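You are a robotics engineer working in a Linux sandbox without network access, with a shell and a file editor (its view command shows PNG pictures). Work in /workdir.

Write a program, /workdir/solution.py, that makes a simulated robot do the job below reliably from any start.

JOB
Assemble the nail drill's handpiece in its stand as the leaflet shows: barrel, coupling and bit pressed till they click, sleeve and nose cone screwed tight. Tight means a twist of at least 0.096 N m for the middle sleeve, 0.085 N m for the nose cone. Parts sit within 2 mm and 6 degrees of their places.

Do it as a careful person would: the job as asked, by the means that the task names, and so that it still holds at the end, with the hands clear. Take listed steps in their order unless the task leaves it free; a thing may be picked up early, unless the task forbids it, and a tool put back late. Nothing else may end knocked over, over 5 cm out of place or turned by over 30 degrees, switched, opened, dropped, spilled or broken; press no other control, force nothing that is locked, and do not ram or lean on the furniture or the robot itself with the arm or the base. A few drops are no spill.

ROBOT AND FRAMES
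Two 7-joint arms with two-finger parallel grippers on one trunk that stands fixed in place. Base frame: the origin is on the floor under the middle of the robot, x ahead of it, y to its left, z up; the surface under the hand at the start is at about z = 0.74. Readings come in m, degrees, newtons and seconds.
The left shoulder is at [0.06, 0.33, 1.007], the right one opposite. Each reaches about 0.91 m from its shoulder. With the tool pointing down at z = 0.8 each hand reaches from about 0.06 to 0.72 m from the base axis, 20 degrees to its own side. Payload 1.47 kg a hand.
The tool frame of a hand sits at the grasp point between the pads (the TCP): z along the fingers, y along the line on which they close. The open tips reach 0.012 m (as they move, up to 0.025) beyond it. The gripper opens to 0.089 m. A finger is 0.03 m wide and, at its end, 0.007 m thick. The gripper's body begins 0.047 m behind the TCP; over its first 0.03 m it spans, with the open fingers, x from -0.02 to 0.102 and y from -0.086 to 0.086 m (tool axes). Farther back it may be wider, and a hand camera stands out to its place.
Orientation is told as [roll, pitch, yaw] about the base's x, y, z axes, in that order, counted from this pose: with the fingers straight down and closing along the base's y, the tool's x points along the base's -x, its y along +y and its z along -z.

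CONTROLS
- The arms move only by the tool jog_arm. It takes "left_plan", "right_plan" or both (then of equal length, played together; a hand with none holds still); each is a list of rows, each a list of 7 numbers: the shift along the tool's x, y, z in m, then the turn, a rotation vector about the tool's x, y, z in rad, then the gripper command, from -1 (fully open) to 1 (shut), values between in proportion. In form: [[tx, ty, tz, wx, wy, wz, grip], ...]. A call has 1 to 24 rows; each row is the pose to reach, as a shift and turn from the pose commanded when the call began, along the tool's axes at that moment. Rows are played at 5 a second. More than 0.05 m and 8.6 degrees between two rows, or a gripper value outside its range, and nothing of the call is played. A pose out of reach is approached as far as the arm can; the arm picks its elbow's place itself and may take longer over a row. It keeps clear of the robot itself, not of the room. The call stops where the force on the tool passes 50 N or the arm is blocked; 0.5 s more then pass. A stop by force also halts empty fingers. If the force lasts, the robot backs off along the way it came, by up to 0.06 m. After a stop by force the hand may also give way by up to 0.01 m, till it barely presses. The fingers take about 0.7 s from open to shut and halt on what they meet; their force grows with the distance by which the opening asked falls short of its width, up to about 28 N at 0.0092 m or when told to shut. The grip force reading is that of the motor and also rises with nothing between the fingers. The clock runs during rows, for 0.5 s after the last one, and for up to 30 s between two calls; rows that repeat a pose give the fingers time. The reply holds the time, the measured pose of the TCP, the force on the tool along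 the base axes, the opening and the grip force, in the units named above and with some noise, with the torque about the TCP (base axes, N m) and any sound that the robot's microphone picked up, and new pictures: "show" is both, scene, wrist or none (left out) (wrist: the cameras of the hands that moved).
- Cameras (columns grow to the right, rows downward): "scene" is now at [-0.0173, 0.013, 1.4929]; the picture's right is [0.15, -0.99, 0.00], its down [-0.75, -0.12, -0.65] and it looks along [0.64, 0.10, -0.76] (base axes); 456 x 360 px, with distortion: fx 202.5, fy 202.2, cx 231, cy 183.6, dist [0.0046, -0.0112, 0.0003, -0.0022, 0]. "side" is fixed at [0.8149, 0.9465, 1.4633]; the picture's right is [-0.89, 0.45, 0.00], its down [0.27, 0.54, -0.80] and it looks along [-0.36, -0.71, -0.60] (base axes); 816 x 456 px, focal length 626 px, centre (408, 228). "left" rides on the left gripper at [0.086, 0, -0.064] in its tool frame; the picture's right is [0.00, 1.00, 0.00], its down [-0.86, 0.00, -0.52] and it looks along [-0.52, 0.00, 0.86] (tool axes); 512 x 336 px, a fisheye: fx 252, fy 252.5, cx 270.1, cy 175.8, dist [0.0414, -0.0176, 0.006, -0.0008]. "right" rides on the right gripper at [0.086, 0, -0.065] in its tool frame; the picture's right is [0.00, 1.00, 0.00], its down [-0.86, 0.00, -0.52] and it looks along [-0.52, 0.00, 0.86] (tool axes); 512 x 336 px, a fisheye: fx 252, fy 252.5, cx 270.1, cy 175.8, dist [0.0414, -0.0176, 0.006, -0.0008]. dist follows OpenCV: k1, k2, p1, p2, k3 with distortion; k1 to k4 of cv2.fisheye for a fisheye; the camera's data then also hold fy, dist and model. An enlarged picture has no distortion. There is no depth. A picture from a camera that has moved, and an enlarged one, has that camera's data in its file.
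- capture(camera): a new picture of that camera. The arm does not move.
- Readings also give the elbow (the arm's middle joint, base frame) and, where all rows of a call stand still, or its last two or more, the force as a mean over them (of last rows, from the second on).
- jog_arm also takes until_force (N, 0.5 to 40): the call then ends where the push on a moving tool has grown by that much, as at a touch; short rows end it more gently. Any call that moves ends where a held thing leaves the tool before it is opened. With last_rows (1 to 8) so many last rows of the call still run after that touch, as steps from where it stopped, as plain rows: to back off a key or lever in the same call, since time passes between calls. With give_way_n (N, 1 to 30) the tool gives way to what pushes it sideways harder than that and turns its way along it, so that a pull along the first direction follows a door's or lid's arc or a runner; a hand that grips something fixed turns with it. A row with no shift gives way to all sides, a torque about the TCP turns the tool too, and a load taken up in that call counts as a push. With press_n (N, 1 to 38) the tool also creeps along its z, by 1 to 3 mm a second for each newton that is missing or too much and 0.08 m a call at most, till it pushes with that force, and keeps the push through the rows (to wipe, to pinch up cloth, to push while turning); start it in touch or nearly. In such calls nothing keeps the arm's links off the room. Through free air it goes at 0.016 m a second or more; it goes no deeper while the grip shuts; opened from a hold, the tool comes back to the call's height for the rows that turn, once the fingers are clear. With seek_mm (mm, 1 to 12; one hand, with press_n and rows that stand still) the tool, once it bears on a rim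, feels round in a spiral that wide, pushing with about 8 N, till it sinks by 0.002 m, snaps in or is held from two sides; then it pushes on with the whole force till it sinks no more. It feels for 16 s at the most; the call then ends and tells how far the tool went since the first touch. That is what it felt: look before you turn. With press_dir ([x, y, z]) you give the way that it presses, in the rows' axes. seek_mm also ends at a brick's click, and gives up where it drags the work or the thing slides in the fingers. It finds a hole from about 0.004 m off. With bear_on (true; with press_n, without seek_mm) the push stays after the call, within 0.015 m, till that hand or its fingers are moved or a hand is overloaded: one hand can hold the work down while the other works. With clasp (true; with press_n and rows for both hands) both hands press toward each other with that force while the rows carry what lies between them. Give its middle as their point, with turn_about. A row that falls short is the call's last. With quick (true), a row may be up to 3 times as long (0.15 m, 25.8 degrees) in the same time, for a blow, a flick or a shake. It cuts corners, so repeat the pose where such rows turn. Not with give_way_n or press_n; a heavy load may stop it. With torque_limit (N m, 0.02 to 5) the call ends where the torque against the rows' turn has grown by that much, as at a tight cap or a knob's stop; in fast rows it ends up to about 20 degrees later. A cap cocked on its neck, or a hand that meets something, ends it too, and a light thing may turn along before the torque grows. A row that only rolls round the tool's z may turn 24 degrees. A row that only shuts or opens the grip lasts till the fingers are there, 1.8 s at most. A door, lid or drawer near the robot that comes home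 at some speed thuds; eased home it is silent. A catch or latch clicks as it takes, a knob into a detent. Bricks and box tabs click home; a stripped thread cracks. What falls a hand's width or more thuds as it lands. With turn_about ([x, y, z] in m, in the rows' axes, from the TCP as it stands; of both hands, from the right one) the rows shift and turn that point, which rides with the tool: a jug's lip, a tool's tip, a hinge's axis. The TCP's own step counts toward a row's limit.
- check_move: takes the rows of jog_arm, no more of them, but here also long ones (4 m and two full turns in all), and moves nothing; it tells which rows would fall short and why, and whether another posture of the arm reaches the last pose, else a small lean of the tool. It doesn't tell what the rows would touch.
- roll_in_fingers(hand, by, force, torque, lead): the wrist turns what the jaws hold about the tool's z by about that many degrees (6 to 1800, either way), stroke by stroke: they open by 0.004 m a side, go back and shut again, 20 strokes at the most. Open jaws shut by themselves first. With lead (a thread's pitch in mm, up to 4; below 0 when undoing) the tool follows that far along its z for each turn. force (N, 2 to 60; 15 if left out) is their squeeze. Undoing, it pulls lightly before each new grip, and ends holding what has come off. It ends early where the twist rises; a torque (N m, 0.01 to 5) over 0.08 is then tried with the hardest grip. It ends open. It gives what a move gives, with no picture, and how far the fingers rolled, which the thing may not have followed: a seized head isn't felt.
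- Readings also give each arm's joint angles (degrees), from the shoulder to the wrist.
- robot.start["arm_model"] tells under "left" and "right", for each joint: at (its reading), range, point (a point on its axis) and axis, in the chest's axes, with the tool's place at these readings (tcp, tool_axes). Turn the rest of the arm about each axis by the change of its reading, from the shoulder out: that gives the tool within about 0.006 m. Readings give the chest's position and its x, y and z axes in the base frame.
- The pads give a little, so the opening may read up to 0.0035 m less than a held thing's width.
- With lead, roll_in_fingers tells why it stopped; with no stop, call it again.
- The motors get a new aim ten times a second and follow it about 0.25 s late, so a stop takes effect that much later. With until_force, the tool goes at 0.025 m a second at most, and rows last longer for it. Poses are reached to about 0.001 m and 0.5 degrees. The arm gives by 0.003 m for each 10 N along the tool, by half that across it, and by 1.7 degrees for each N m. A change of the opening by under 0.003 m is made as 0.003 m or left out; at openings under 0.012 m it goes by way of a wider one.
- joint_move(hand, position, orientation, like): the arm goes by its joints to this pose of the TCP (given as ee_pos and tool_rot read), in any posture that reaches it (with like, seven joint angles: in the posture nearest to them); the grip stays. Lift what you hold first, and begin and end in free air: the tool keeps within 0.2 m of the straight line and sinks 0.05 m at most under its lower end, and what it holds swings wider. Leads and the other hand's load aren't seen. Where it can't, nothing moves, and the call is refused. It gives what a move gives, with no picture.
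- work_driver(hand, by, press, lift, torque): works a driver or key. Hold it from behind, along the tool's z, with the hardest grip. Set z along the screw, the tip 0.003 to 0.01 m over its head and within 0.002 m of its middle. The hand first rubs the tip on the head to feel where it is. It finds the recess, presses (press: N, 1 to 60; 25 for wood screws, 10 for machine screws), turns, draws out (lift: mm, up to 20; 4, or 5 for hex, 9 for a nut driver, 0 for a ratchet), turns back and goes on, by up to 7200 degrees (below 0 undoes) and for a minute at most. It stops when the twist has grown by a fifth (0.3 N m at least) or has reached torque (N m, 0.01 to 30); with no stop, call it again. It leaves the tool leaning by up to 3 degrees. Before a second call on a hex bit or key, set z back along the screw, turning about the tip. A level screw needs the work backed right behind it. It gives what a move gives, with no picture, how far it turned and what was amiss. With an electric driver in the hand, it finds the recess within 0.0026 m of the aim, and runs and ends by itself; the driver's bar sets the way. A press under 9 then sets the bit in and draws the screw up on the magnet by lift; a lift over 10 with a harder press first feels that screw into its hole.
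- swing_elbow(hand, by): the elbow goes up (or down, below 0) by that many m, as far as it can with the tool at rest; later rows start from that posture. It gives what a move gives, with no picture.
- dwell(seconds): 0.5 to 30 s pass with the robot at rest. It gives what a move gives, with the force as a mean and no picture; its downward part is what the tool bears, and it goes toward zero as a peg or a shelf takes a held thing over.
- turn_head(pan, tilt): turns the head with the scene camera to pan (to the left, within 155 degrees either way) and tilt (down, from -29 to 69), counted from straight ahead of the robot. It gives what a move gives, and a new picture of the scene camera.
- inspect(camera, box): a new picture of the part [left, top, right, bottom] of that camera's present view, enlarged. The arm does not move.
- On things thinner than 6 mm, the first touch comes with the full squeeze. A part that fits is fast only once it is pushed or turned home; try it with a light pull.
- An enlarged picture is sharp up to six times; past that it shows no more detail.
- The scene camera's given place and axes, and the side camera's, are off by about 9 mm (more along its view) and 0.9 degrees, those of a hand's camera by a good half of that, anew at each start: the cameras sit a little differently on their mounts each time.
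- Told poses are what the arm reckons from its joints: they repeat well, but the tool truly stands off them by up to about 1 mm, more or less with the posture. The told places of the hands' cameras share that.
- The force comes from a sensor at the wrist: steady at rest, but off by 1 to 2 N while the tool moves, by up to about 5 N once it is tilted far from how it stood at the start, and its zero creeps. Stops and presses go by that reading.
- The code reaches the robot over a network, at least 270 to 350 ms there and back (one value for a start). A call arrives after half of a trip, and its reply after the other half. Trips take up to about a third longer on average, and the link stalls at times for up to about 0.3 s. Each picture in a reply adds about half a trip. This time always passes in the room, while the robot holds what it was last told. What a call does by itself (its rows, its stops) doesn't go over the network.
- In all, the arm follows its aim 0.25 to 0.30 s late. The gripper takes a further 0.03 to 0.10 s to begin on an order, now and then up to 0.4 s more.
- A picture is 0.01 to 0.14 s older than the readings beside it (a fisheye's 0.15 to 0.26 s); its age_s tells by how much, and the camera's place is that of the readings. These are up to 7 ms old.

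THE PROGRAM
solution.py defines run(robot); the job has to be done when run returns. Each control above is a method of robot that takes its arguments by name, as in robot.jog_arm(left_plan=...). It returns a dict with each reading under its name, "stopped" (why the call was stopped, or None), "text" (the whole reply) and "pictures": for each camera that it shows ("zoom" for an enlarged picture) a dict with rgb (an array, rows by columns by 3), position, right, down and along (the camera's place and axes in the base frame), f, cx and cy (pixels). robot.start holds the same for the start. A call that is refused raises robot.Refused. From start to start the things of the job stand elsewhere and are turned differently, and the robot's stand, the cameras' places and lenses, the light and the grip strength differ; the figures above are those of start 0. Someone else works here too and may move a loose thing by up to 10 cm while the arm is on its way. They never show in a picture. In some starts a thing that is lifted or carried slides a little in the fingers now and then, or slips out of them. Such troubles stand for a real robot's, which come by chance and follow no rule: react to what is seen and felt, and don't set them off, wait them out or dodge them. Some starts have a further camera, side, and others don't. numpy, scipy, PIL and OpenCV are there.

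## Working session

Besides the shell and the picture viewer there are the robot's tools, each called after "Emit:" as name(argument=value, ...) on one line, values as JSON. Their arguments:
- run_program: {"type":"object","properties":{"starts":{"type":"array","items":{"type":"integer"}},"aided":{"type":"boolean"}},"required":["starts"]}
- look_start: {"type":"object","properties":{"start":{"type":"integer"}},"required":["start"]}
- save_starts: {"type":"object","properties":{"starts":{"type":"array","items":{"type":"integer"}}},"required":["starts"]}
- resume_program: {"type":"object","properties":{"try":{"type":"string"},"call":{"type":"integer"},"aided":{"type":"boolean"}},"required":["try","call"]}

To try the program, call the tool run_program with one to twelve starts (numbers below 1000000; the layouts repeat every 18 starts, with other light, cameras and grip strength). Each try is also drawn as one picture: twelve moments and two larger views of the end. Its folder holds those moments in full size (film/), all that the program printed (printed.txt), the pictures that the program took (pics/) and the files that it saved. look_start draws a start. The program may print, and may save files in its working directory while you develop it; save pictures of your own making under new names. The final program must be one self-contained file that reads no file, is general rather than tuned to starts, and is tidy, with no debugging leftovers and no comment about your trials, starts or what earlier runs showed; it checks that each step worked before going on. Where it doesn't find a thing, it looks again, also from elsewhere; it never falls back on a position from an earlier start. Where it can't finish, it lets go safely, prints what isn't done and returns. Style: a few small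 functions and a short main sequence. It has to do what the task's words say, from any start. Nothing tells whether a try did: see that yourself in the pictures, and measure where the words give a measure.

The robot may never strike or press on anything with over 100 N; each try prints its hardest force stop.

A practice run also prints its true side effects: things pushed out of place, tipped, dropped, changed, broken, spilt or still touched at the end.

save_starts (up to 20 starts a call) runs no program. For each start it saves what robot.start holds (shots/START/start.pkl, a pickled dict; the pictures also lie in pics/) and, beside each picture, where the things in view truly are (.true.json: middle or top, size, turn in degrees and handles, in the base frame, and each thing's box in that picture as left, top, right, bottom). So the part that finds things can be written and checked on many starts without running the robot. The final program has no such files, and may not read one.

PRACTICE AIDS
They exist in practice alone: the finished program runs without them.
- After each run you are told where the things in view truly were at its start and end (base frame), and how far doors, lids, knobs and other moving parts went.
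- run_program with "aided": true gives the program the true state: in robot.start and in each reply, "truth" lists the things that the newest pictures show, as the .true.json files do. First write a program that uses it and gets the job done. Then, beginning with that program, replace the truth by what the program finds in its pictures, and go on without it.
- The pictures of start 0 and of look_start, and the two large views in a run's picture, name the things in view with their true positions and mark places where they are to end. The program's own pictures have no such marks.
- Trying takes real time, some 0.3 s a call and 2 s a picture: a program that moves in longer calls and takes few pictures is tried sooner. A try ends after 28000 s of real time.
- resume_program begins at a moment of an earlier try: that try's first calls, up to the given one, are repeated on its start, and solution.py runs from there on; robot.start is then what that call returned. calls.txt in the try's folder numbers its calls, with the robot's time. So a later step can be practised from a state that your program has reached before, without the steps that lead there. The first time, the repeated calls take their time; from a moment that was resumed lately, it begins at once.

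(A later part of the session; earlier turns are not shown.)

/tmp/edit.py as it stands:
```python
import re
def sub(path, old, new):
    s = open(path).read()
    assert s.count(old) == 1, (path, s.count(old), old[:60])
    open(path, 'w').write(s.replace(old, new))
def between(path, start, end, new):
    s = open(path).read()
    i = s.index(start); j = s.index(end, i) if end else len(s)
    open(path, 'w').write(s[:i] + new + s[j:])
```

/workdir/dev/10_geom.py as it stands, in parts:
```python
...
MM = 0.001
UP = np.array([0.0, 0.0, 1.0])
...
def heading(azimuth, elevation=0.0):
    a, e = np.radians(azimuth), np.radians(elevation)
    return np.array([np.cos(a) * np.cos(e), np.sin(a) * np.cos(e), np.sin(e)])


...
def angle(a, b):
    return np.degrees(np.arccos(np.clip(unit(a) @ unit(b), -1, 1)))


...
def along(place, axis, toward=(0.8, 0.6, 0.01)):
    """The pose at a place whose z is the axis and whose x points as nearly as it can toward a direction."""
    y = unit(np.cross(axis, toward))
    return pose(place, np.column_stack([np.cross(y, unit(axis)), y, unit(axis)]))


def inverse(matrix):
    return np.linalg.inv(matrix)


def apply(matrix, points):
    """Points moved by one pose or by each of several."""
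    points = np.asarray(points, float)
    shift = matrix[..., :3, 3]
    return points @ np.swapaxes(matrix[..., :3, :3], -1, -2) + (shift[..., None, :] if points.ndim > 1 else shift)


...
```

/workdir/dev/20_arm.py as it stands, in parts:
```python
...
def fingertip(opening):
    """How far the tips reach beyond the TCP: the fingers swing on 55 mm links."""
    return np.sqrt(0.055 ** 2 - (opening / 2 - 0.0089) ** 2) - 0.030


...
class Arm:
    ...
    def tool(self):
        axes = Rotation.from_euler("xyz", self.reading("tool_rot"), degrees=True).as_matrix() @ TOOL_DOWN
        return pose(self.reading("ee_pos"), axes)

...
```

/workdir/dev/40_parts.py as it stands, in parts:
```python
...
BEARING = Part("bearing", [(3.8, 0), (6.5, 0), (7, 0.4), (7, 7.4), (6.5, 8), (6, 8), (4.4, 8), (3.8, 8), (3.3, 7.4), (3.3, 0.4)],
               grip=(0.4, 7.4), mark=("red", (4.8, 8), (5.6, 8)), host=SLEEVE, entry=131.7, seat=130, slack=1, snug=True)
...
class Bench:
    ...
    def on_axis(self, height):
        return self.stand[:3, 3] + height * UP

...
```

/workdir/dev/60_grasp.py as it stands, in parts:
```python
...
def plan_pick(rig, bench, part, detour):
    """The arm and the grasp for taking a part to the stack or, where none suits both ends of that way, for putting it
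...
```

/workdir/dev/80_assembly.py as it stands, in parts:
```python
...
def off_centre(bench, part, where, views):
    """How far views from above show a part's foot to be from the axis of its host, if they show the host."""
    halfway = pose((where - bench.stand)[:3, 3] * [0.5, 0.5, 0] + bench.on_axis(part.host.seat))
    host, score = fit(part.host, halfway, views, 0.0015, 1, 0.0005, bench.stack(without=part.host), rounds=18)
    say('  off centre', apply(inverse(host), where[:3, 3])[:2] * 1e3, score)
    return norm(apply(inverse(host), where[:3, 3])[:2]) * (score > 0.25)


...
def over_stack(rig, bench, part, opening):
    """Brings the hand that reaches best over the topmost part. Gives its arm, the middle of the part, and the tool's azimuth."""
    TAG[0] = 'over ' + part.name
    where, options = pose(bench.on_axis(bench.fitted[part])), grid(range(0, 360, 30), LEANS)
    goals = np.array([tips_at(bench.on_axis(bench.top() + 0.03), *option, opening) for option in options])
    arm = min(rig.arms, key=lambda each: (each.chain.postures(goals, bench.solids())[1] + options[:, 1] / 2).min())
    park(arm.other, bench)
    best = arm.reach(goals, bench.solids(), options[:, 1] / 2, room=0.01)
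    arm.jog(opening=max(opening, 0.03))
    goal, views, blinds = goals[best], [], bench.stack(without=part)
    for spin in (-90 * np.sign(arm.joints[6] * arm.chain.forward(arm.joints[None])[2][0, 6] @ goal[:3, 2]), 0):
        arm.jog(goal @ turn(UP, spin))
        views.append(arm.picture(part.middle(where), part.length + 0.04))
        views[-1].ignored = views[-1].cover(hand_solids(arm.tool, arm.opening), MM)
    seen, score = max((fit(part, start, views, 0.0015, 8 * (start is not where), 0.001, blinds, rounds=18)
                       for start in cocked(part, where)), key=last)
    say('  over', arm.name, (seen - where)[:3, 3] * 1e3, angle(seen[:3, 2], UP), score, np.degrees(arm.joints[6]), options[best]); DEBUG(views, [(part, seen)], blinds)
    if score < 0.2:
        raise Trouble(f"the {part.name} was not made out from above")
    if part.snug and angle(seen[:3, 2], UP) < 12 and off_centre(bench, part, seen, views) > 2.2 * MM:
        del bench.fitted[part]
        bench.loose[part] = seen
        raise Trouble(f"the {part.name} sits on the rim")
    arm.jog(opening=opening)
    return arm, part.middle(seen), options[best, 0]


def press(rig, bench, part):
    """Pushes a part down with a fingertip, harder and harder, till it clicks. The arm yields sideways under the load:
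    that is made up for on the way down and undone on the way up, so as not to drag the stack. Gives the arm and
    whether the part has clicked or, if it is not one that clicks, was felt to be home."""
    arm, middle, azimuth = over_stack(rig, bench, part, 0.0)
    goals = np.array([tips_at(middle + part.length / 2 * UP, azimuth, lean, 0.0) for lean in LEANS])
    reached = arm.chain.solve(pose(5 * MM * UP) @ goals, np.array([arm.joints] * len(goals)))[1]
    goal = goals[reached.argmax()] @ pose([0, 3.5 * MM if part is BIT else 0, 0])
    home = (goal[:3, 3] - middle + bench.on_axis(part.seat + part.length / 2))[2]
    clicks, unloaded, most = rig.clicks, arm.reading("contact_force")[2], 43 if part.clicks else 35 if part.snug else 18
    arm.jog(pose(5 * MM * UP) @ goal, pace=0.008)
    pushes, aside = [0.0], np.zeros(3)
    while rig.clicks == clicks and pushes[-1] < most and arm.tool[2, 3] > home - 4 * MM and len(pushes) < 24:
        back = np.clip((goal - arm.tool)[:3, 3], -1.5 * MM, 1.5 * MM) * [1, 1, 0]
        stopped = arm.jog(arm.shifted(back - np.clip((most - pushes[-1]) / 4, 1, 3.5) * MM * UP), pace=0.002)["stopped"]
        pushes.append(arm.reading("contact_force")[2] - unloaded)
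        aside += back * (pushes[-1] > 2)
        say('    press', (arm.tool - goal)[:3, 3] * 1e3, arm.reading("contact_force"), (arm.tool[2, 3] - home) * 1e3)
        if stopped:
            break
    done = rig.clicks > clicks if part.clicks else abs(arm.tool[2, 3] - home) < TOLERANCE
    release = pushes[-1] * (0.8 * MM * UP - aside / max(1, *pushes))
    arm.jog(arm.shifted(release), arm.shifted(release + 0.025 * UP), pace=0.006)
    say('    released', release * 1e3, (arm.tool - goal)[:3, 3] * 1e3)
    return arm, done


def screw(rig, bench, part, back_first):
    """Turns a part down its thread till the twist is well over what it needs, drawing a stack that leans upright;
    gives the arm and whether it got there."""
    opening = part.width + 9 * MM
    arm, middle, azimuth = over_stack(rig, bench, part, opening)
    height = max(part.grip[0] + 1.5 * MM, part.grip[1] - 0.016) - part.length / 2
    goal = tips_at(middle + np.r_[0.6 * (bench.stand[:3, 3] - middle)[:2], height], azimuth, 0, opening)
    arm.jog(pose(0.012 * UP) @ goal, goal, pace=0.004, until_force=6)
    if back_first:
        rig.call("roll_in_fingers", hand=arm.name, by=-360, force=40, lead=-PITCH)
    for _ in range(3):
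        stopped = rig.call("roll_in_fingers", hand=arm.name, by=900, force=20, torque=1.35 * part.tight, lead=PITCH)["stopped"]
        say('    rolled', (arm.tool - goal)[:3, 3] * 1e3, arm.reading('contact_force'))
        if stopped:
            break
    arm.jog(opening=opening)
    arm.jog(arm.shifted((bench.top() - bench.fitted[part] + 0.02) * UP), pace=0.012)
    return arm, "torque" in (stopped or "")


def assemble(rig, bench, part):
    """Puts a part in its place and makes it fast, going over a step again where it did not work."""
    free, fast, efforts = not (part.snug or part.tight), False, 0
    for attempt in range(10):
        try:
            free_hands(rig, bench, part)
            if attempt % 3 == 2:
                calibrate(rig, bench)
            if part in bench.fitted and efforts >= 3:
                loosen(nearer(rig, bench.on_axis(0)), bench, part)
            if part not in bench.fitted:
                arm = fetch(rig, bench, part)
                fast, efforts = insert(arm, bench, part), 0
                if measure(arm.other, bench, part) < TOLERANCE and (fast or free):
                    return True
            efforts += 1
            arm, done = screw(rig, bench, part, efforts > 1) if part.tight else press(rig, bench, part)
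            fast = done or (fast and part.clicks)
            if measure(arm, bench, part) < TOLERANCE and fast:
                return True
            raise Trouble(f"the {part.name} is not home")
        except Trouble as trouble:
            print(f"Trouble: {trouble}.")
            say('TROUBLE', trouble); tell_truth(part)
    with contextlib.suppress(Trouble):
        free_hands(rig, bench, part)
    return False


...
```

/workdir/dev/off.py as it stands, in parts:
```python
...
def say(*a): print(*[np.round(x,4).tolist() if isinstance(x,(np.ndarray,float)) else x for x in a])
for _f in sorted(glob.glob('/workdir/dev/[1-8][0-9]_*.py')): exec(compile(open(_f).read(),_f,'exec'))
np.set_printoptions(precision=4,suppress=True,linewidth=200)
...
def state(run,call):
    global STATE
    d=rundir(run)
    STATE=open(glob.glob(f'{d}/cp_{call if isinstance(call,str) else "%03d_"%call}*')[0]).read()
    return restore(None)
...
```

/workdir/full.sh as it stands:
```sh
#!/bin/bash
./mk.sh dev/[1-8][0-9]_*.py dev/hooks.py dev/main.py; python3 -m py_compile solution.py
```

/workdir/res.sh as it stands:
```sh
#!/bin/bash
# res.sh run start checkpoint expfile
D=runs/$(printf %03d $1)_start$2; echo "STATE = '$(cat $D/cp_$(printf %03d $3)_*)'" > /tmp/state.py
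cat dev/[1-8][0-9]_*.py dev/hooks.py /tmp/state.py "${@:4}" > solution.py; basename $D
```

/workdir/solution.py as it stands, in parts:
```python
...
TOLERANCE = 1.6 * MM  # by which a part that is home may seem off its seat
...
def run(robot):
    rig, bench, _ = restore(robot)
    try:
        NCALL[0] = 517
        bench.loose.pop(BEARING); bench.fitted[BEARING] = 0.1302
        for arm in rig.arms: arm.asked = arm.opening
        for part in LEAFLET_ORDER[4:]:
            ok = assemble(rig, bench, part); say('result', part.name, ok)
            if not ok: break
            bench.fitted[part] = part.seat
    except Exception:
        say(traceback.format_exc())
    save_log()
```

```bash
cd /workdir; ls runs/027_start44/*.pkl runs/026_start44/cp*; cat > /tmp/cock.py <<'EOF'
exec(open('/tmp/r12.py').read().split("if __name__")[0])
OUT=[]
def say(*a): OUT.append(a)
rig,bench,_=state('26.44','*done_middle_sleeve')
for tilt,up in ((24,2),(19,1.3),(12,3)):
  for az in range(0,360,90):
    axis=heading(az,90-tilt); where=along(bench.on_axis(0.134+up*MM)-heading(az)*MM-axis*4*MM,axis)
    bench.loose[BEARING]=where; OUT.clear()
    try:
        arm,(tool,opening),docks=plan_pick(rig,bench,BEARING,6)
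        rel=inverse(where)@tool
        s='%s slant %d tooltilt %d tip %.1f open %.0f %s'%(arm.name,angle(rel[:3,2],-UP),angle(tool[:3,2],-UP),apply(rel,[0,0,fingertip(0.014)])[2]*1e3,(opening-0.014)*1e3,'direct' if docks is None else 'staged %d'%len(docks))
    except Trouble as t: s=str(t)
    print(tilt,az,[round(float(a[-1]),1) for a in OUT],s)
EOF
python3 /tmp/cock.py
```

```text
runs/026_start44/cp_250_searched.txt
runs/026_start44/cp_305_done_barrel.txt
runs/026_start44/cp_341_done_motor.txt
runs/026_start44/cp_406_done_coupling.txt
runs/026_start44/cp_469_done_middle_sleeve.txt
runs/027_start44/jogs.pkl
24 0 [8.4, 8.5] left slant 90 tooltilt 66 tip 18.0 open 9 direct
24 90 [7.1, 8.2] left slant 0 tooltilt 23 tip 3.3 open 9 direct
24 180 [7.0, 7.7] left slant 0 tooltilt 23 tip 3.3 open 9 direct
24 270 [8.0, 7.6] right slant 7 tooltilt 30 tip 3.6 open 9 direct
19 0 [8.5, 8.6] left slant 90 tooltilt 72 tip 18.0 open 9 direct
19 90 [7.4, 8.2] left slant 0 tooltilt 18 tip 3.3 open 9 direct
19 180 [7.3, 7.8] left slant 0 tooltilt 18 tip 3.3 open 9 direct
19 270 [8.0, 7.9] right slant 7 tooltilt 25 tip 3.7 open 9 direct
12 0 [7.3, 8.0] left slant 7 tooltilt 4 tip 3.6 open 9 direct
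12 90 [6.8, 7.7] left slant 0 tooltilt 11 tip 3.3 open 9 direct
12 180 [6.8, 7.7] left slant 0 tooltilt 11 tip 3.3 open 9 direct
12 270 [7.0, 7.7] left slant 0 tooltilt 12 tip 3.3 open 9 direct
```

```bash
cd /workdir; python3 - <<'EOF'
exec(open('/tmp/edit.py').read())
D='/workdir/dev/'
sub(D+'80_assembly.py', "    if part.snug and angle(seen[:3, 2], UP) < 12 and off_centre(bench, part, seen, views) > 2.2 * MM:", "    if angle(seen[:3, 2], UP) > 10 or (part.snug and off_centre(bench, part, seen, views) > 2.2 * MM):")
sub(D+'80_assembly.py', 'sits on the rim")', 'sits askew")')
sub(D+'80_assembly.py', "def press(rig, bench, part):", "def press(rig, bench, part, again):")
sub(D+'80_assembly.py', "35 if part.snug else 18", "35 if part.snug or again else 18")
sub(D+'80_assembly.py', "abs(arm.tool[2, 3] - home) < TOLERANCE", "arm.tool[2, 3] - home < (2 if again else 1) * MM")
sub(D+'80_assembly.py', "def screw(rig, bench, part, back_first):", "def screw(rig, bench, part, again):")
sub(D+'80_assembly.py', "    if back_first:", "    if again:")
sub(D+'80_assembly.py', "screw(rig, bench, part, efforts > 1) if part.tight else press(rig, bench, part)", "(screw if part.tight else press)(rig, bench, part, again=efforts > 1)")
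EOF
sed -i 's/for part in LEAFLET_ORDER\[4:\]:/for part in LEAFLET_ORDER[4:6]:/' /tmp/e44.py; ./res.sh 26 44 469 /tmp/e44.py; sed -i 's/> 3200/> 1900/' solution.py; python3 -m py_compile solution.py
```

```text
026_start44
```

Emit:
resume_program(try="026_start44", call=517, aided=true)

```text
start 44: the program ran to its end; ended at 1494 s after 116 calls; force stops 0; side effects: none; picture: runs/028_start44/film.png
truly, at the start (base frame, m): handpiece stand middle [0.652, 0.05, 0.772], turned -90.0 degrees; drill motor middle [0.769, 0.372, 0.774], turned -132.0 degrees; ball bearing middle [0.692, -0.05, 0.76], turned -90.0 degrees; chuck spindle middle [0.692, -0.115, 0.777], turned -90.0 degrees; lock ring middle [0.591, -0.098, 0.758], turned 143.0 degrees; handpiece barrel middle [0.637, 0.328, 0.762], turned -111.0 degrees; shaft coupling middle [0.649, -0.055, 0.755], turned -65.0 degrees; middle sleeve middle [0.649, 0.17, 0.763], turned -39.0 degrees; nose cone middle [0.608, -0.043, 0.763], turned 113.0 degrees; carbide barrel bit middle [0.606, -0.15, 0.769], turned -90.0 degrees; handpiece lesson board middle [0.642, 0.05, 0.755], turned -90.0 degrees
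truly, at the end (base frame, m): handpiece stand middle [0.652, 0.05, 0.772], turned -90.0 degrees; drill motor middle [0.652, 0.05, 0.813], turned 147.0 degrees; ball bearing middle [0.652, 0.051, 0.886], turned -40.0 degrees; chuck spindle middle [0.652, 0.051, 0.88], turned -62.0 degrees; lock ring middle [0.591, -0.098, 0.758], turned 143.0 degrees; handpiece barrel middle [0.652, 0.05, 0.797], turned 83.0 degrees; shaft coupling middle [0.652, 0.051, 0.848], turned 82.0 degrees; middle sleeve middle [0.652, 0.051, 0.852], turned 72.0 degrees; nose cone middle [0.608, -0.043, 0.763], turned 113.0 degrees; carbide barrel bit middle [0.606, -0.15, 0.769], turned -90.0 degrees; handpiece lesson board middle [0.642, 0.05, 0.755], turned -90.0 degrees; leaflet middle [0.882, 0.064, 0.873], turned -83.0 degrees
Trouble: the bearing sits askew.
```

```bash
cd /workdir; grep -v "calib\|register\|truth stand\|  plan" runs/028_start44/out.txt | cut -c1-130 | head -48
```

```text
1575   over left [0.2171, -2.7458, 1.9464] 24.5329 0.4199 -3.9 [210.0, 0.0]
1575 TROUBLE the bearing sits askew
1575    truth bearing [0.652, 0.05, 0.888] yaw -74.0 tilt 24 [0.881, 0.895]
1577   grasp left 0.023 [[0.0, -0.0, -1.0], [0.0, 0.0, 0.028]] direct
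1586   last look 0.5565 [0.9731, 0.251, 0.0973] 0.9281
1591   at grasp [0.1785, 0.0078, -0.1386] [0.4, 0.9, 0.1] None
1593   closed 0.0135 28.1 [0.1, 0.8, -0.2]
1601   lifted 0.0135 [0.2, 1.0, -0.1]
1631   held [-1.0044, -0.7027, -1.0931] tilt 1.7574 score [0.34, 0.34, 0.3, 0.32] off [-1.2363, -0.8987]
1643   poised [-0.8113, 0.4784, 135.0255] [0.3, 0.9, -0.2]
1648   lowered to [-0.0749, 0.14, 132.1241] [-0.6, 1.3, 5.2]
1648    truth bearing [0.653, 0.052, 0.888] yaw -39.0 tilt 0 [0.884, 0.893]
1664   wiggled to [0.0609, 0.1759, 132.022] [-0.6, 1.0, 4.1]
1664    truth bearing [0.653, 0.052, 0.888] yaw -40.0 tilt 0 [0.884, 0.892]
1673   lowered to [1.7482, -0.6676, 131.4117] [-1.4, 1.4, 12.6]
1673    truth bearing [0.654, 0.051, 0.888] yaw -40.0 tilt 1 [0.884, 0.892]
1692   measured [1.0041, 0.7367, 131.9463] tilt 1.0589 0.4686
1692    truth bearing [0.652, 0.052, 0.888] yaw -40.0 tilt 1 [0.884, 0.892]
1711   over left [0.6098, 1.6599, 0.4275] 1.3298 0.3836 -3.8 [210.0, 0.0]
1711   off centre [-0.1969, 0.3384] 0.4462
1717     press [-0.2018, -0.0964, 1.1653] [0.2, 1.0, -0.1] 3.538
1719     press [-0.4018, 0.2036, -0.8347] [0.0, -0.2, 1.9] 1.538
1722     press [0.6982, 0.4036, -0.9347] [-1.7, 1.1, 6.8] 1.438
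1727     press [0.7982, 0.3036, -1.1347] [-1.7, 1.5, 10.3] 1.238
1731     press [1.0982, -0.2964, -1.3347] [-1.7, 2.1, 14.4] 1.038
1735     press [1.0982, -0.7964, -1.4347] [-1.5, 2.2, 17.8] 0.938
1739     press [0.7982, -0.7964, -1.6347] [-1.0, 1.6, 20.3] 0.738
1744     press [-0.0018, -0.1964, -1.6347] [-0.5, 0.9, 23.6] 0.738
1748     press [0.2982, -0.6964, -2.5347] [-1.0, 1.3, 25.7] -0.162
1753     press [0.2982, -0.1964, -3.0347] [-0.3, 0.7, 27.6] -0.662
1757     press [-0.0018, -0.0964, -3.0347] [-0.9, 0.9, 30.1] -0.662
1761     press [0.0982, -0.0964, -3.0347] [-1.5, 1.2, 31.6] -0.662
1764     press [0.1982, -0.1964, -3.0347] [-1.8, 1.5, 32.6] -0.662
1768     press [0.3982, -0.1964, -3.0347] [-2.4, 1.6, 33.8] -0.662
1771     press [0.1982, 0.0036, -3.1347] [-1.5, 0.7, 34.2] -0.762
1775     press [0.1982, 0.1036, -3.1347] [-1.7, 0.8, 35.6] -0.762
1783     released [5.5747, -2.6493, 28.48] [1.2982, -0.4964, 17.8653]
1790   measured [-0.3315, -0.6544, 130.3053] tilt 1.5239 0.434
1790    truth bearing [0.653, 0.051, 0.886] yaw -40.0 tilt 1 [0.882, 0.89]
1790 result bearing True
1794   grasp right 0.02 [[0.25, 0.068, -0.966], [-0.005, -0.001, 0.067]] direct
1812   last look 0.6164 [-0.2838, -0.1668, -0.0958] 1.0224
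1818   at grasp [0.0775, 0.1288, 0.3678] [-0.6, -0.2, 0.8] None
1821   closed 0.0105 28.0 [-0.6, -0.3, 0.8]
1828   lifted 0.0105 [-0.3, -0.3, 0.6]
1868   held [-1.1955, -0.2024, 0.0391] tilt 0.0497 score [0.38, 0.38, 0.38, 0.38] off [-0.772, -0.9114]
1882   poised [-0.472, 0.1886, 139.7003] [-0.3, -0.1, 0.5]
1899   lowered to [-0.2897, -0.0288, 100.2074] [-0.9, -0.7, 3.3]
```

```bash
cd /workdir; sed -i 's/43 if part.clicks else 35 if part.snug or again else 18/43 if part.clicks or again else 35 if part.snug else 18/' dev/80_assembly.py; ./full.sh; cp -r dev old/dev_029
```

```text
(no output)
```

Emit:
run_program(starts=[54,57,60,61,62,64,66,67,68,69,70,71], aided=true)

```text
start 54: the program ran to its end; ended at 1657 s after 665 calls; force stops 0; side effects: none; picture: runs/029_start54/film.png
truly, at the start (base frame, m): handpiece stand middle [0.652, 0.15, 0.772], turned -90.0 degrees; drill motor middle [0.617, 0.354, 0.783], turned -39.0 degrees; ball bearing middle [0.692, 0.05, 0.76], turned -90.0 degrees; chuck spindle middle [0.692, -0.015, 0.777], turned -90.0 degrees; lock ring middle [0.735, -0.118, 0.758], turned -78.0 degrees; handpiece barrel middle [0.698, 0.413, 0.762], turned -119.0 degrees; shaft coupling middle [0.735, 0.124, 0.755], turned -99.0 degrees; middle sleeve middle [0.749, 0.228, 0.761], turned -5.0 degrees; nose cone middle [0.699, -0.158, 0.752], turned 168.0 degrees; carbide barrel bit middle [0.606, -0.05, 0.769], turned -90.0 degrees; pink t-shirt middle [0.749, -0.267, 0.784], its own corners (two of the hem, then the upper outer ends) [[0.655, -0.275, 0.743], [0.759, -0.249, 0.742], [0.668, -0.396, 0.752], [0.68, -0.208, 0.741]], the middle of its top edge [0.859, -0.299, 0.745], 12% lying open
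truly, at the end (base frame, m): handpiece stand middle [0.652, 0.15, 0.772], turned -90.0 degrees; drill motor middle [0.652, 0.149, 0.813], turned -67.0 degrees; ball bearing middle [0.652, 0.149, 0.886], turned -135.0 degrees; chuck spindle middle [0.652, 0.149, 0.88], turned -128.0 degrees; lock ring middle [0.652, 0.15, 0.868], turned -3.0 degrees; handpiece barrel middle [0.652, 0.15, 0.797], turned 83.0 degrees; shaft coupling middle [0.652, 0.149, 0.848], turned 99.0 degrees; middle sleeve middle [0.652, 0.149, 0.852], turned 105.0 degrees; nose cone middle [0.652, 0.149, 0.892], turned -159.0 degrees; carbide barrel bit middle [0.651, 0.149, 0.914], turned -124.0 degrees
The handpiece is assembled.

start 57: the program ran to its end; ended at 1529 s after 608 calls; force stops 0; side effects: none; picture: runs/029_start57/film.png
truly, at the start (base frame, m): handpiece stand middle [0.596, 0.09, 0.772], turned -17.0 degrees; drill motor middle [0.667, 0.329, 0.783], turned 143.0 degrees; ball bearing middle [0.642, -0.05, 0.76], turned -90.0 degrees; chuck spindle middle [0.642, -0.115, 0.777], turned -90.0 degrees; lock ring middle [0.583, -0.238, 0.754], turned 37.0 degrees; handpiece barrel middle [0.544, 0.398, 0.753], turned 150.0 degrees; shaft coupling middle [0.601, 0.273, 0.755], turned 90.0 degrees; middle sleeve middle [0.737, 0.113, 0.753], turned 14.0 degrees; nose cone middle [0.674, -0.182, 0.763], turned 34.0 degrees; carbide barrel bit middle [0.556, -0.15, 0.769], turned -90.0 degrees; pink t-shirt middle [0.699, -0.367, 0.784], its own corners (two of the hem, then the upper outer ends) [[0.605, -0.375, 0.743], [0.709, -0.349, 0.742], [0.618, -0.496, 0.752], [0.63, -0.308, 0.741]], the middle of its top edge [0.809, -0.399, 0.745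], 12% lying open; handpiece lesson board middle [0.592, 0.05, 0.755], turned -90.0 degrees
truly, at the end (base frame, m): handpiece stand middle [0.596, 0.09, 0.772], turned -17.0 degrees; drill motor middle [0.596, 0.09, 0.814], turned 145.0 degrees; ball bearing middle [0.596, 0.089, 0.886], turned -111.0 degrees; chuck spindle middle [0.596, 0.089, 0.879], turned -90.0 degrees; lock ring middle [0.596, 0.089, 0.868], turned -132.0 degrees; handpiece barrel middle [0.596, 0.09, 0.797], turned 71.0 degrees; shaft coupling middle [0.596, 0.09, 0.848], turned 167.0 degrees; middle sleeve middle [0.596, 0.09, 0.852], turned -76.0 degrees; nose cone middle [0.596, 0.089, 0.892], turned 126.0 degrees; carbide barrel bit middle [0.596, 0.089, 0.914], turned -110.0 degrees; pink t-shirt middle [0.699, -0.367, 0.784], its own corners (two of the hem, then the upper outer ends) [[0.605, -0.375, 0.743], [0.709, -0.349, 0.742], [0.618, -0.496, 0.752], [0.63, -0.308, 0.741]], the middle of its top edge [0.809, -0.399, 0.745], 12% lying open
Trouble: the nose cone is not where it was.
The handpiece is assembled.

start 60: the program ran to its end; ended at 1715 s after 666 calls; force stops 0; side effects: none; picture: runs/029_start60/film.png
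truly, at the start (base frame, m): handpiece stand middle [0.602, 0.1, 0.772], turned -90.0 degrees; drill motor middle [0.685, 0.341, 0.783], turned -26.0 degrees; ball bearing middle [0.642, 0.0, 0.76], turned -90.0 degrees; chuck spindle middle [0.642, -0.065, 0.777], turned -90.0 degrees; lock ring middle [0.509, 0.005, 0.758], turned -91.0 degrees; handpiece barrel middle [0.597, 0.369, 0.762], turned 13.0 degrees; shaft coupling middle [0.715, 0.08, 0.746], turned 26.0 degrees; middle sleeve middle [0.716, 0.167, 0.754], turned 14.0 degrees; nose cone middle [0.726, -0.145, 0.751], turned -40.0 degrees; carbide barrel bit middle [0.556, -0.1, 0.769], turned -90.0 degrees; handpiece lesson board middle [0.592, 0.1, 0.755], turned -90.0 degrees; pink t-shirt middle [0.699, -0.317, 0.784], its own corners (two of the hem, then the upper outer ends) [[0.605, -0.325, 0.743], [0.709, -0.299, 0.742], [0.618, -0.446, 0.752], [0.63, -0.258, 0.741]], the middle of its top edge [0.809, -0.349, 0.745], 12% lying open
truly, at the end (base frame, m): handpiece stand middle [0.602, 0.1, 0.772], turned -90.0 degrees; drill motor middle [0.602, 0.099, 0.813], turned -77.0 degrees; ball bearing middle [0.602, 0.099, 0.886], turned -110.0 degrees; chuck spindle middle [0.601, 0.099, 0.88], turned -106.0 degrees; lock ring middle [0.602, 0.099, 0.868], turned -104.0 degrees; handpiece barrel middle [0.602, 0.1, 0.797], turned 117.0 degrees; shaft coupling middle [0.602, 0.099, 0.848], turned 99.0 degrees; middle sleeve middle [0.602, 0.099, 0.852], turned 58.0 degrees; nose cone middle [0.602, 0.099, 0.892], turned -144.0 degrees; carbide barrel bit middle [0.601, 0.1, 0.914], turned -112.0 degrees; pink t-shirt middle [0.699, -0.317, 0.784], its own corners (two of the hem, then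 the upper outer ends) [[0.605, -0.325, 0.743], [0.709, -0.299, 0.742], [0.618, -0.446, 0.752], [0.63, -0.258, 0.741]], the middle of its top edge [0.809, -0.349, 0.745], 12% lying open
Trouble: a part slipped out of the fingers.
The handpiece is assembled.

start 61: the program ran to its end; ended at 1683 s after 631 calls; force stops 0; side effects: none; picture: runs/029_start61/film.png
truly, at the start (base frame, m): handpiece stand middle [0.602, 0.05, 0.772], turned -90.0 degrees; drill motor middle [0.542, 0.307, 0.783], turned 3.0 degrees; ball bearing middle [0.642, -0.05, 0.76], turned -90.0 degrees; chuck spindle middle [0.642, -0.115, 0.777], turned -90.0 degrees; lock ring middle [0.535, -0.12, 0.758], turned 6.0 degrees; handpiece barrel middle [0.658, 0.351, 0.753], turned 13.0 degrees; shaft coupling middle [0.707, 0.149, 0.746], turned -95.0 degrees; middle sleeve middle [0.618, 0.241, 0.763], turned -86.0 degrees; nose cone middle [0.577, 0.19, 0.763], turned -147.0 degrees; carbide barrel bit middle [0.556, -0.15, 0.769], turned -90.0 degrees; handpiece lesson board middle [0.592, 0.05, 0.755], turned -90.0 degrees; pink t-shirt middle [0.699, -0.367, 0.784], its own corners (two of the hem, then the upper outer ends) [[0.605, -0.375, 0.743], [0.709, -0.349, 0.742], [0.618, -0.496, 0.752], [0.63, -0.308, 0.741]], the middle of its top edge [0.809, -0.399, 0.745], 12% lying open
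truly, at the end (base frame, m): handpiece stand middle [0.602, 0.05, 0.772], turned -90.0 degrees; drill motor middle [0.602, 0.05, 0.813], turned -72.0 degrees; ball bearing middle [0.602, 0.051, 0.886], turned -100.0 degrees; chuck spindle middle [0.602, 0.051, 0.879], turned -112.0 degrees; lock ring middle [0.602, 0.051, 0.868], turned 40.0 degrees; handpiece barrel middle [0.602, 0.05, 0.797], turned -128.0 degrees; shaft coupling middle [0.602, 0.051, 0.848], turned 70.0 degrees; middle sleeve middle [0.602, 0.051, 0.852], turned 168.0 degrees; nose cone middle [0.602, 0.051, 0.892], turned -156.0 degrees; carbide barrel bit middle [0.601, 0.051, 0.914], turned -82.0 degrees; pink t-shirt middle [0.699, -0.367, 0.784], its own corners (two of the hem, then the upper outer ends) [[0.605, -0.375, 0.743], [0.709, -0.349, 0.742], [0.618, -0.496, 0.752], [0.63, -0.308, 0.741]], the middle of its top edge [0.809, -0.399, 0.745], 12% lying open
Trouble: the fingers missed the barrel.
The handpiece is assembled.

start 62: the program ran to its end; ended at 1474 s after 584 calls; force stops 0; side effects: none; picture: runs/029_start62/film.png
truly, at the start (base frame, m): handpiece stand middle [0.652, 0.05, 0.772], turned -90.0 degrees; drill motor middle [0.769, 0.372, 0.774], turned -132.0 degrees; ball bearing middle [0.692, -0.05, 0.76], turned -90.0 degrees; chuck spindle middle [0.692, -0.115, 0.777], turned -90.0 degrees; lock ring middle [0.591, -0.098, 0.758], turned 143.0 degrees; handpiece barrel middle [0.637, 0.328, 0.762], turned -111.0 degrees; shaft coupling middle [0.649, -0.055, 0.755], turned -65.0 degrees; middle sleeve middle [0.649, 0.17, 0.763], turned -39.0 degrees; nose cone middle [0.608, -0.043, 0.763], turned 113.0 degrees; carbide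 barrel bit middle [0.606, -0.15, 0.769], turned -90.0 degrees; handpiece lesson board middle [0.642, 0.05, 0.755], turned -90.0 degrees; pink t-shirt middle [0.749, -0.367, 0.784], its own corners (two of the hem, then the upper outer ends) [[0.655, -0.375, 0.743], [0.759, -0.349, 0.742], [0.668, -0.496, 0.752], [0.68, -0.308, 0.741]], the middle of its top edge [0.859, -0.399, 0.745], 12% lying open
truly, at the end (base frame, m): handpiece stand middle [0.652, 0.05, 0.772], turned -90.0 degrees; drill motor middle [0.652, 0.05, 0.813], turned -164.0 degrees; ball bearing middle [0.652, 0.05, 0.886], turned -70.0 degrees; chuck spindle middle [0.652, 0.049, 0.88], turned -61.0 degrees; lock ring middle [0.652, 0.049, 0.868], turned 177.0 degrees; handpiece barrel middle [0.652, 0.05, 0.797], turned 87.0 degrees; shaft coupling middle [0.652, 0.049, 0.848], turned 88.0 degrees; middle sleeve middle [0.652, 0.05, 0.852], turned -158.0 degrees; nose cone middle [0.652, 0.049, 0.892], turned 120.0 degrees; carbide barrel bit middle [0.652, 0.049, 0.914], turned -104.0 degrees
The handpiece is assembled.

start 64: the program ran to its end; ended at 2543 s after 1031 calls; force stops 0; side effects: none; picture: runs/029_start64/film.png
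truly, at the start (base frame, m): handpiece stand middle [0.602, 0.0, 0.772], turned -90.0 degrees; drill motor middle [0.603, 0.226, 0.783], turned 144.0 degrees; ball bearing middle [0.642, -0.1, 0.76], turned -90.0 degrees; chuck spindle middle [0.642, -0.165, 0.777], turned -90.0 degrees; lock ring middle [0.687, -0.237, 0.758], turned -132.0 degrees; handpiece barrel middle [0.705, 0.355, 0.753], turned -100.0 degrees; shaft coupling middle [0.706, 0.203, 0.746], turned -74.0 degrees; middle sleeve middle [0.611, 0.136, 0.763], turned -103.0 degrees; nose cone middle [0.66, -0.311, 0.752], turned -3.0 degrees; carbide barrel bit middle [0.556, -0.2, 0.769], turned -90.0 degrees; pink t-shirt middle [0.699, -0.417, 0.784], its own corners (two of the hem, then the upper outer ends) [[0.605, -0.425, 0.743], [0.709, -0.399, 0.742], [0.618, -0.546, 0.752], [0.63, -0.358, 0.741]], the middle of its top edge [0.809, -0.449, 0.745], 12% lying open; handpiece lesson board middle [0.592, 0.0, 0.755], turned -90.0 degrees
truly, at the end (base frame, m): 
truly, parts that move: red desk lamp lower arm turns from -35 (shut) to 35 (open) degrees: 0 at the start, 0 to 0 on the way, 0 at the end
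Trouble: the nose cone is not where it was.
Trouble: the nose cone is not where it was.
Trouble: the nose cone was not made out in the fingers.
Trouble: no way was found to take the nose cone.
Trouble: no way was found to take the nose cone.
Trouble: no way was found to take the nose cone.
Trouble: no way was found to take the nose cone.
Trouble: no way was found to take the nose cone.
Trouble: no way was found to take the nose cone.
Trouble: no way was found to take the nose cone.
Not fitted: nose cone, bit

start 66: the program ran to its end; ended at 1502 s after 602 calls; force stops 0; side effects: none; picture: runs/029_start66/film.png
truly, at the start (base frame, m): handpiece stand middle [0.684, -0.054, 0.772], turned -165.0 degrees; drill motor middle [0.789, 0.231, 0.774], turned 155.0 degrees; ball bearing middle [0.692, -0.15, 0.76], turned -90.0 degrees; chuck spindle middle [0.692, -0.215, 0.777], turned -90.0 degrees; lock ring middle [0.612, -0.159, 0.758], turned 58.0 degrees; handpiece barrel middle [0.587, 0.156, 0.762], turned 79.0 degrees; shaft coupling middle [0.667, 0.149, 0.755], turned -108.0 degrees; middle sleeve middle [0.767, 0.091, 0.754], turned 2.0 degrees; nose cone middle [0.529, -0.196, 0.754], turned -28.0 degrees; carbide barrel bit middle [0.606, -0.25, 0.769], turned -90.0 degrees; handpiece lesson board middle [0.642, -0.05, 0.755], turned -90.0 degrees
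truly, at the end (base frame, m): handpiece stand middle [0.684, -0.054, 0.772], turned -165.0 degrees; drill motor middle [0.684, -0.054, 0.813], turned 113.0 degrees; ball bearing middle [0.684, -0.054, 0.886], turned -62.0 degrees; chuck spindle middle [0.684, -0.054, 0.88], turned -66.0 degrees; lock ring middle [0.684, -0.054, 0.868], turned 54.0 degrees; handpiece barrel middle [0.684, -0.054, 0.797], turned 148.0 degrees; shaft coupling middle [0.684, -0.054, 0.848], turned 105.0 degrees; middle sleeve middle [0.684, -0.054, 0.852], turned -66.0 degrees; nose cone middle [0.684, -0.054, 0.892], turned -68.0 degrees; carbide barrel bit middle [0.684, -0.054, 0.914], turned 83.0 degrees
Trouble: the left hand cannot get there.
Trouble: the left hand cannot get there.
The handpiece is assembled.

start 67: the program ran to its end; ended at 1570 s after 644 calls; force stops 0; side effects: none; picture: runs/029_start67/film.png
truly, at the start (base frame, m): handpiece stand middle [0.691, 0.126, 0.772], turned -162.0 degrees; drill motor middle [0.631, 0.298, 0.783], turned -27.0 degrees; ball bearing middle [0.692, 0.0, 0.76], turned -90.0 degrees; chuck spindle middle [0.692, -0.065, 0.777], turned -90.0 degrees; lock ring middle [0.66, -0.127, 0.758], turned -177.0 degrees; handpiece barrel middle [0.722, 0.491, 0.753], turned 62.0 degrees; shaft coupling middle [0.644, 0.027, 0.755], turned -167.0 degrees; middle sleeve middle [0.739, -0.072, 0.762], turned 59.0 degrees; nose cone middle [0.555, 0.192, 0.763], turned 178.0 degrees; carbide barrel bit middle [0.606, -0.1, 0.769], turned -90.0 degrees; handpiece lesson board middle [0.642, 0.1, 0.755], turned -90.0 degrees
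truly, at the end (base frame, m): handpiece stand middle [0.691, 0.126, 0.772], turned -162.0 degrees; drill motor middle [0.691, 0.126, 0.813], turned -105.0 degrees; ball bearing middle [0.692, 0.126, 0.886], turned -146.0 degrees; chuck spindle middle [0.691, 0.125, 0.879], turned -98.0 degrees; lock ring middle [0.691, 0.126, 0.868], turned -176.0 degrees; handpiece barrel middle [0.691, 0.126, 0.797], turned 175.0 degrees; shaft coupling middle [0.691, 0.126, 0.848], turned 126.0 degrees; middle sleeve middle [0.691, 0.126, 0.852], turned 130.0 degrees; nose cone middle [0.691, 0.126, 0.892], turned 110.0 degrees; carbide barrel bit middle [0.691, 0.125, 0.914], turned -73.0 degrees
Trouble: the nose cone is not where it was.
The handpiece is assembled.

start 68: the program ran to its end; ended at 1590 s after 674 calls; force stops 0; side effects: none; picture: runs/029_start68/film.png
truly, at the start (base frame, m): handpiece stand middle [0.61, 0.105, 0.772], turned -108.0 degrees; drill motor middle [0.589, 0.45, 0.774], turned 92.0 degrees; ball bearing middle [0.642, 0.0, 0.76], turned -90.0 degrees; chuck spindle middle [0.642, -0.065, 0.777], turned -90.0 degrees; lock ring middle [0.621, -0.189, 0.754], turned 39.0 degrees; handpiece barrel middle [0.555, 0.373, 0.762], turned 72.0 degrees; shaft coupling middle [0.707, 0.156, 0.746], turned -46.0 degrees; middle sleeve middle [0.671, 0.22, 0.763], turned 177.0 degrees; nose cone middle [0.515, -0.042, 0.763], turned 28.0 degrees; carbide barrel bit middle [0.556, -0.1, 0.769], turned -90.0 degrees; handpiece lesson board middle [0.592, 0.1, 0.755], turned -90.0 degrees; pink t-shirt middle [0.699, -0.317, 0.784], its own corners (two of the hem, then the upper outer ends) [[0.605, -0.325, 0.743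], [0.709, -0.299, 0.742], [0.618, -0.446, 0.752], [0.63, -0.258, 0.741]], the middle of its top edge [0.809, -0.349, 0.745], 12% lying open
truly, at the end (base frame, m): handpiece stand middle [0.61, 0.105, 0.772], turned -108.0 degrees; drill motor middle [0.61, 0.105, 0.813], turned 20.0 degrees; ball bearing middle [0.61, 0.105, 0.886], turned -94.0 degrees; chuck spindle middle [0.61, 0.105, 0.88], turned -110.0 degrees; lock ring middle [0.611, 0.105, 0.868], turned -173.0 degrees; handpiece barrel middle [0.61, 0.105, 0.797], turned 105.0 degrees; shaft coupling middle [0.61, 0.105, 0.848], turned 104.0 degrees; middle sleeve middle [0.61, 0.105, 0.852], turned 165.0 degrees; nose cone middle [0.61, 0.105, 0.892], turned 51.0 degrees; carbide barrel bit middle [0.61, 0.105, 0.914], turned -82.0 degrees; pink t-shirt middle [0.699, -0.317, 0.784], its own corners (two of the hem, then the upper outer ends) [[0.605, -0.325, 0.743], [0.709, -0.299, 0.742], [0.618, -0.446, 0.752], [0.63, -0.258, 0.741]], the middle of its top edge [0.809, -0.349, 0.745], 12% lying open
Trouble: the motor was not made out from above.
Trouble: the bearing is not home.
The handpiece is assembled.

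start 69: the program ran to its end; ended at 1629 s after 635 calls; force stops 0; side effects: none; picture: runs/029_start69/film.png
truly, at the start (base frame, m): handpiece stand middle [0.598, 0.012, 0.772], turned -90.0 degrees; drill motor middle [0.616, 0.284, 0.783], turned -46.0 degrees; ball bearing middle [0.638, -0.087, 0.76], turned -90.0 degrees; chuck spindle middle [0.638, -0.152, 0.777], turned -90.0 degrees; lock ring middle [0.537, -0.088, 0.758], turned 148.0 degrees; handpiece barrel middle [0.735, 0.268, 0.753], turned 176.0 degrees; shaft coupling middle [0.675, -0.011, 0.755], turned -158.0 degrees; middle sleeve middle [0.724, 0.127, 0.754], turned -145.0 degrees; nose cone middle [0.521, 0.178, 0.763], turned -162.0 degrees; carbide barrel bit middle [0.552, -0.188, 0.769], turned -90.0 degrees; handpiece lesson board middle [0.588, 0.012, 0.755], turned -90.0 degrees; pink t-shirt middle [0.699, -0.417, 0.784], its own corners (two of the hem, then the upper outer ends) [[0.605, -0.425, 0.743], [0.709, -0.399, 0.742], [0.618, -0.546, 0.752], [0.63, -0.358, 0.741]], the middle of its top edge [0.809, -0.449, 0.745], 12% lying open
truly, at the end (base frame, m): handpiece stand middle [0.597, 0.013, 0.772], turned -90.0 degrees; drill motor middle [0.598, 0.012, 0.814], turned -130.0 degrees; ball bearing middle [0.599, 0.012, 0.886], turned -86.0 degrees; chuck spindle middle [0.599, 0.011, 0.88], turned -77.0 degrees; lock ring middle [0.598, 0.012, 0.868], turned 137.0 degrees; handpiece barrel middle [0.598, 0.013, 0.797], turned -61.0 degrees; shaft coupling middle [0.598, 0.012, 0.848], turned -131.0 degrees; middle sleeve middle [0.598, 0.012, 0.852], turned -131.0 degrees; nose cone middle [0.599, 0.012, 0.892], turned -49.0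 degrees; carbide barrel bit middle [0.599, 0.012, 0.914], turned -47.0 degrees; pink t-shirt middle [0.699, -0.417, 0.784], its own corners (two of the hem, then the upper outer ends) [[0.605, -0.425, 0.743], [0.709, -0.399, 0.742], [0.618, -0.546, 0.752], [0.63, -0.358, 0.741]], the middle of its top edge [0.809, -0.449, 0.745], 12% lying open
Trouble: the fingers missed the bit.
The handpiece is assembled.

start 70: the program ran to its end; ended at 3202 s after 1219 calls; force stops 0; side effects: none; picture: runs/029_start70/film.png
truly, at the start (base frame, m): handpiece stand middle [0.602, 0.0, 0.772], turned -90.0 degrees; drill motor middle [0.602, 0.364, 0.774], turned 121.0 degrees; ball bearing middle [0.642, -0.1, 0.76], turned -90.0 degrees; chuck spindle middle [0.642, -0.165, 0.777], turned -90.0 degrees; lock ring middle [0.678, -0.246, 0.758], turned 178.0 degrees; handpiece barrel middle [0.619, 0.268, 0.762], turned -104.0 degrees; shaft coupling middle [0.682, 0.216, 0.755], turned 130.0 degrees; middle sleeve middle [0.707, 0.113, 0.758], turned -33.0 degrees; nose cone middle [0.455, 0.144, 0.751], turned -36.0 degrees; carbide barrel bit middle [0.556, -0.2, 0.769], turned -90.0 degrees; handpiece lesson board middle [0.592, 0.0, 0.755], turned -90.0 degrees
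truly, at the end (base frame, m): handpiece stand middle [0.602, 0.0, 0.772], turned -90.0 degrees; drill motor middle [0.431, -0.011, 0.774], turned 86.0 degrees; ball bearing middle [0.642, -0.1, 0.76], turned -90.0 degrees; chuck spindle middle [0.642, -0.165, 0.777], turned -90.0 degrees; lock ring middle [0.678, -0.246, 0.758], turned 178.0 degrees; handpiece barrel middle [0.602, 0.0, 0.797], turned 79.0 degrees; shaft coupling middle [0.432, -0.011, 0.81], turned 156.0 degrees; middle sleeve middle [0.707, 0.113, 0.758], turned -33.0 degrees; nose cone middle [0.455, 0.144, 0.751], turned -36.0 degrees; carbide barrel bit middle [0.556, -0.2, 0.769], turned -90.0 degrees; handpiece lesson board middle [0.592, 0.0, 0.755], turned -90.0 degrees; leaflet middle [0.878, -0.037, 0.873], turned -85.0 degrees; pink t-shirt middle [0.699, -0.417, 0.784], its own corners (two of the hem, then the upper outer ends) [[0.605, -0.425, 0.743], [0.709, -0.399, 0.742], [0.618, -0.546, 0.752], [0.63, -0.358, 0.741]], the middle of its top edge [0.809, -0.449, 0.745], 12% lying open
truly, parts that move: red desk lamp lower arm turns from -35 (shut) to 35 (open) degrees: 0 at the start, 0 to 0 on the way, 0 at the end; red desk lamp swivel turns from -150 (shut) to 150 (open) degrees: -0 at the start, -0 to -0 on the way, -0 at the end
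Trouble: the coupling was not made out from above.
Trouble: the coupling was not made out from above.
Trouble: the coupling sits askew.
Trouble: the motor is not where it was.
Trouble: the coupling could not be fetched.
Trouble: the coupling could not be fetched.
Trouble: the coupling could not be fetched.
Trouble: the coupling could not be fetched.

start 71: the program ran to its end; ended at 1678 s after 665 calls; force stops 1, the hardest at 50 N; side effects: none; picture: runs/029_start71/film.png
truly, at the start (base frame, m): handpiece stand middle [0.671, -0.001, 0.772], turned -90.0 degrees; drill motor middle [0.752, 0.292, 0.774], turned 107.0 degrees; ball bearing middle [0.711, -0.101, 0.76], turned -90.0 degrees; chuck spindle middle [0.711, -0.166, 0.777], turned -90.0 degrees; lock ring middle [0.578, -0.028, 0.758], turned -1.0 degrees; handpiece barrel middle [0.63, 0.242, 0.762], turned -76.0 degrees; shaft coupling middle [0.661, 0.079, 0.755], turned -48.0 degrees; middle sleeve middle [0.674, 0.123, 0.763], turned -88.0 degrees; nose cone middle [0.582, -0.075, 0.763], turned 162.0 degrees; carbide barrel bit middle [0.625, -0.201, 0.769], turned -90.0 degrees
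truly, at the end (base frame, m): handpiece stand middle [0.671, -0.001, 0.772], turned -90.0 degrees; drill motor middle [0.671, -0.001, 0.813], turned 27.0 degrees; ball bearing middle [0.671, -0.001, 0.886], turned -110.0 degrees; chuck spindle middle [0.671, -0.001, 0.879], turned -75.0 degrees; lock ring middle [0.672, -0.001, 0.868], turned -6.0 degrees; handpiece barrel middle [0.671, -0.001, 0.797], turned 100.0 degrees; shaft coupling middle [0.671, -0.001, 0.848], turned 77.0 degrees; middle sleeve middle [0.671, -0.001, 0.852], turned 156.0 degrees; nose cone middle [0.671, -0.001, 0.892], turned -179.0 degrees; carbide barrel bit middle [0.671, -0.001, 0.914], turned -60.0 degrees
Trouble: the nose cone is not where it was.
The handpiece is assembled.
```

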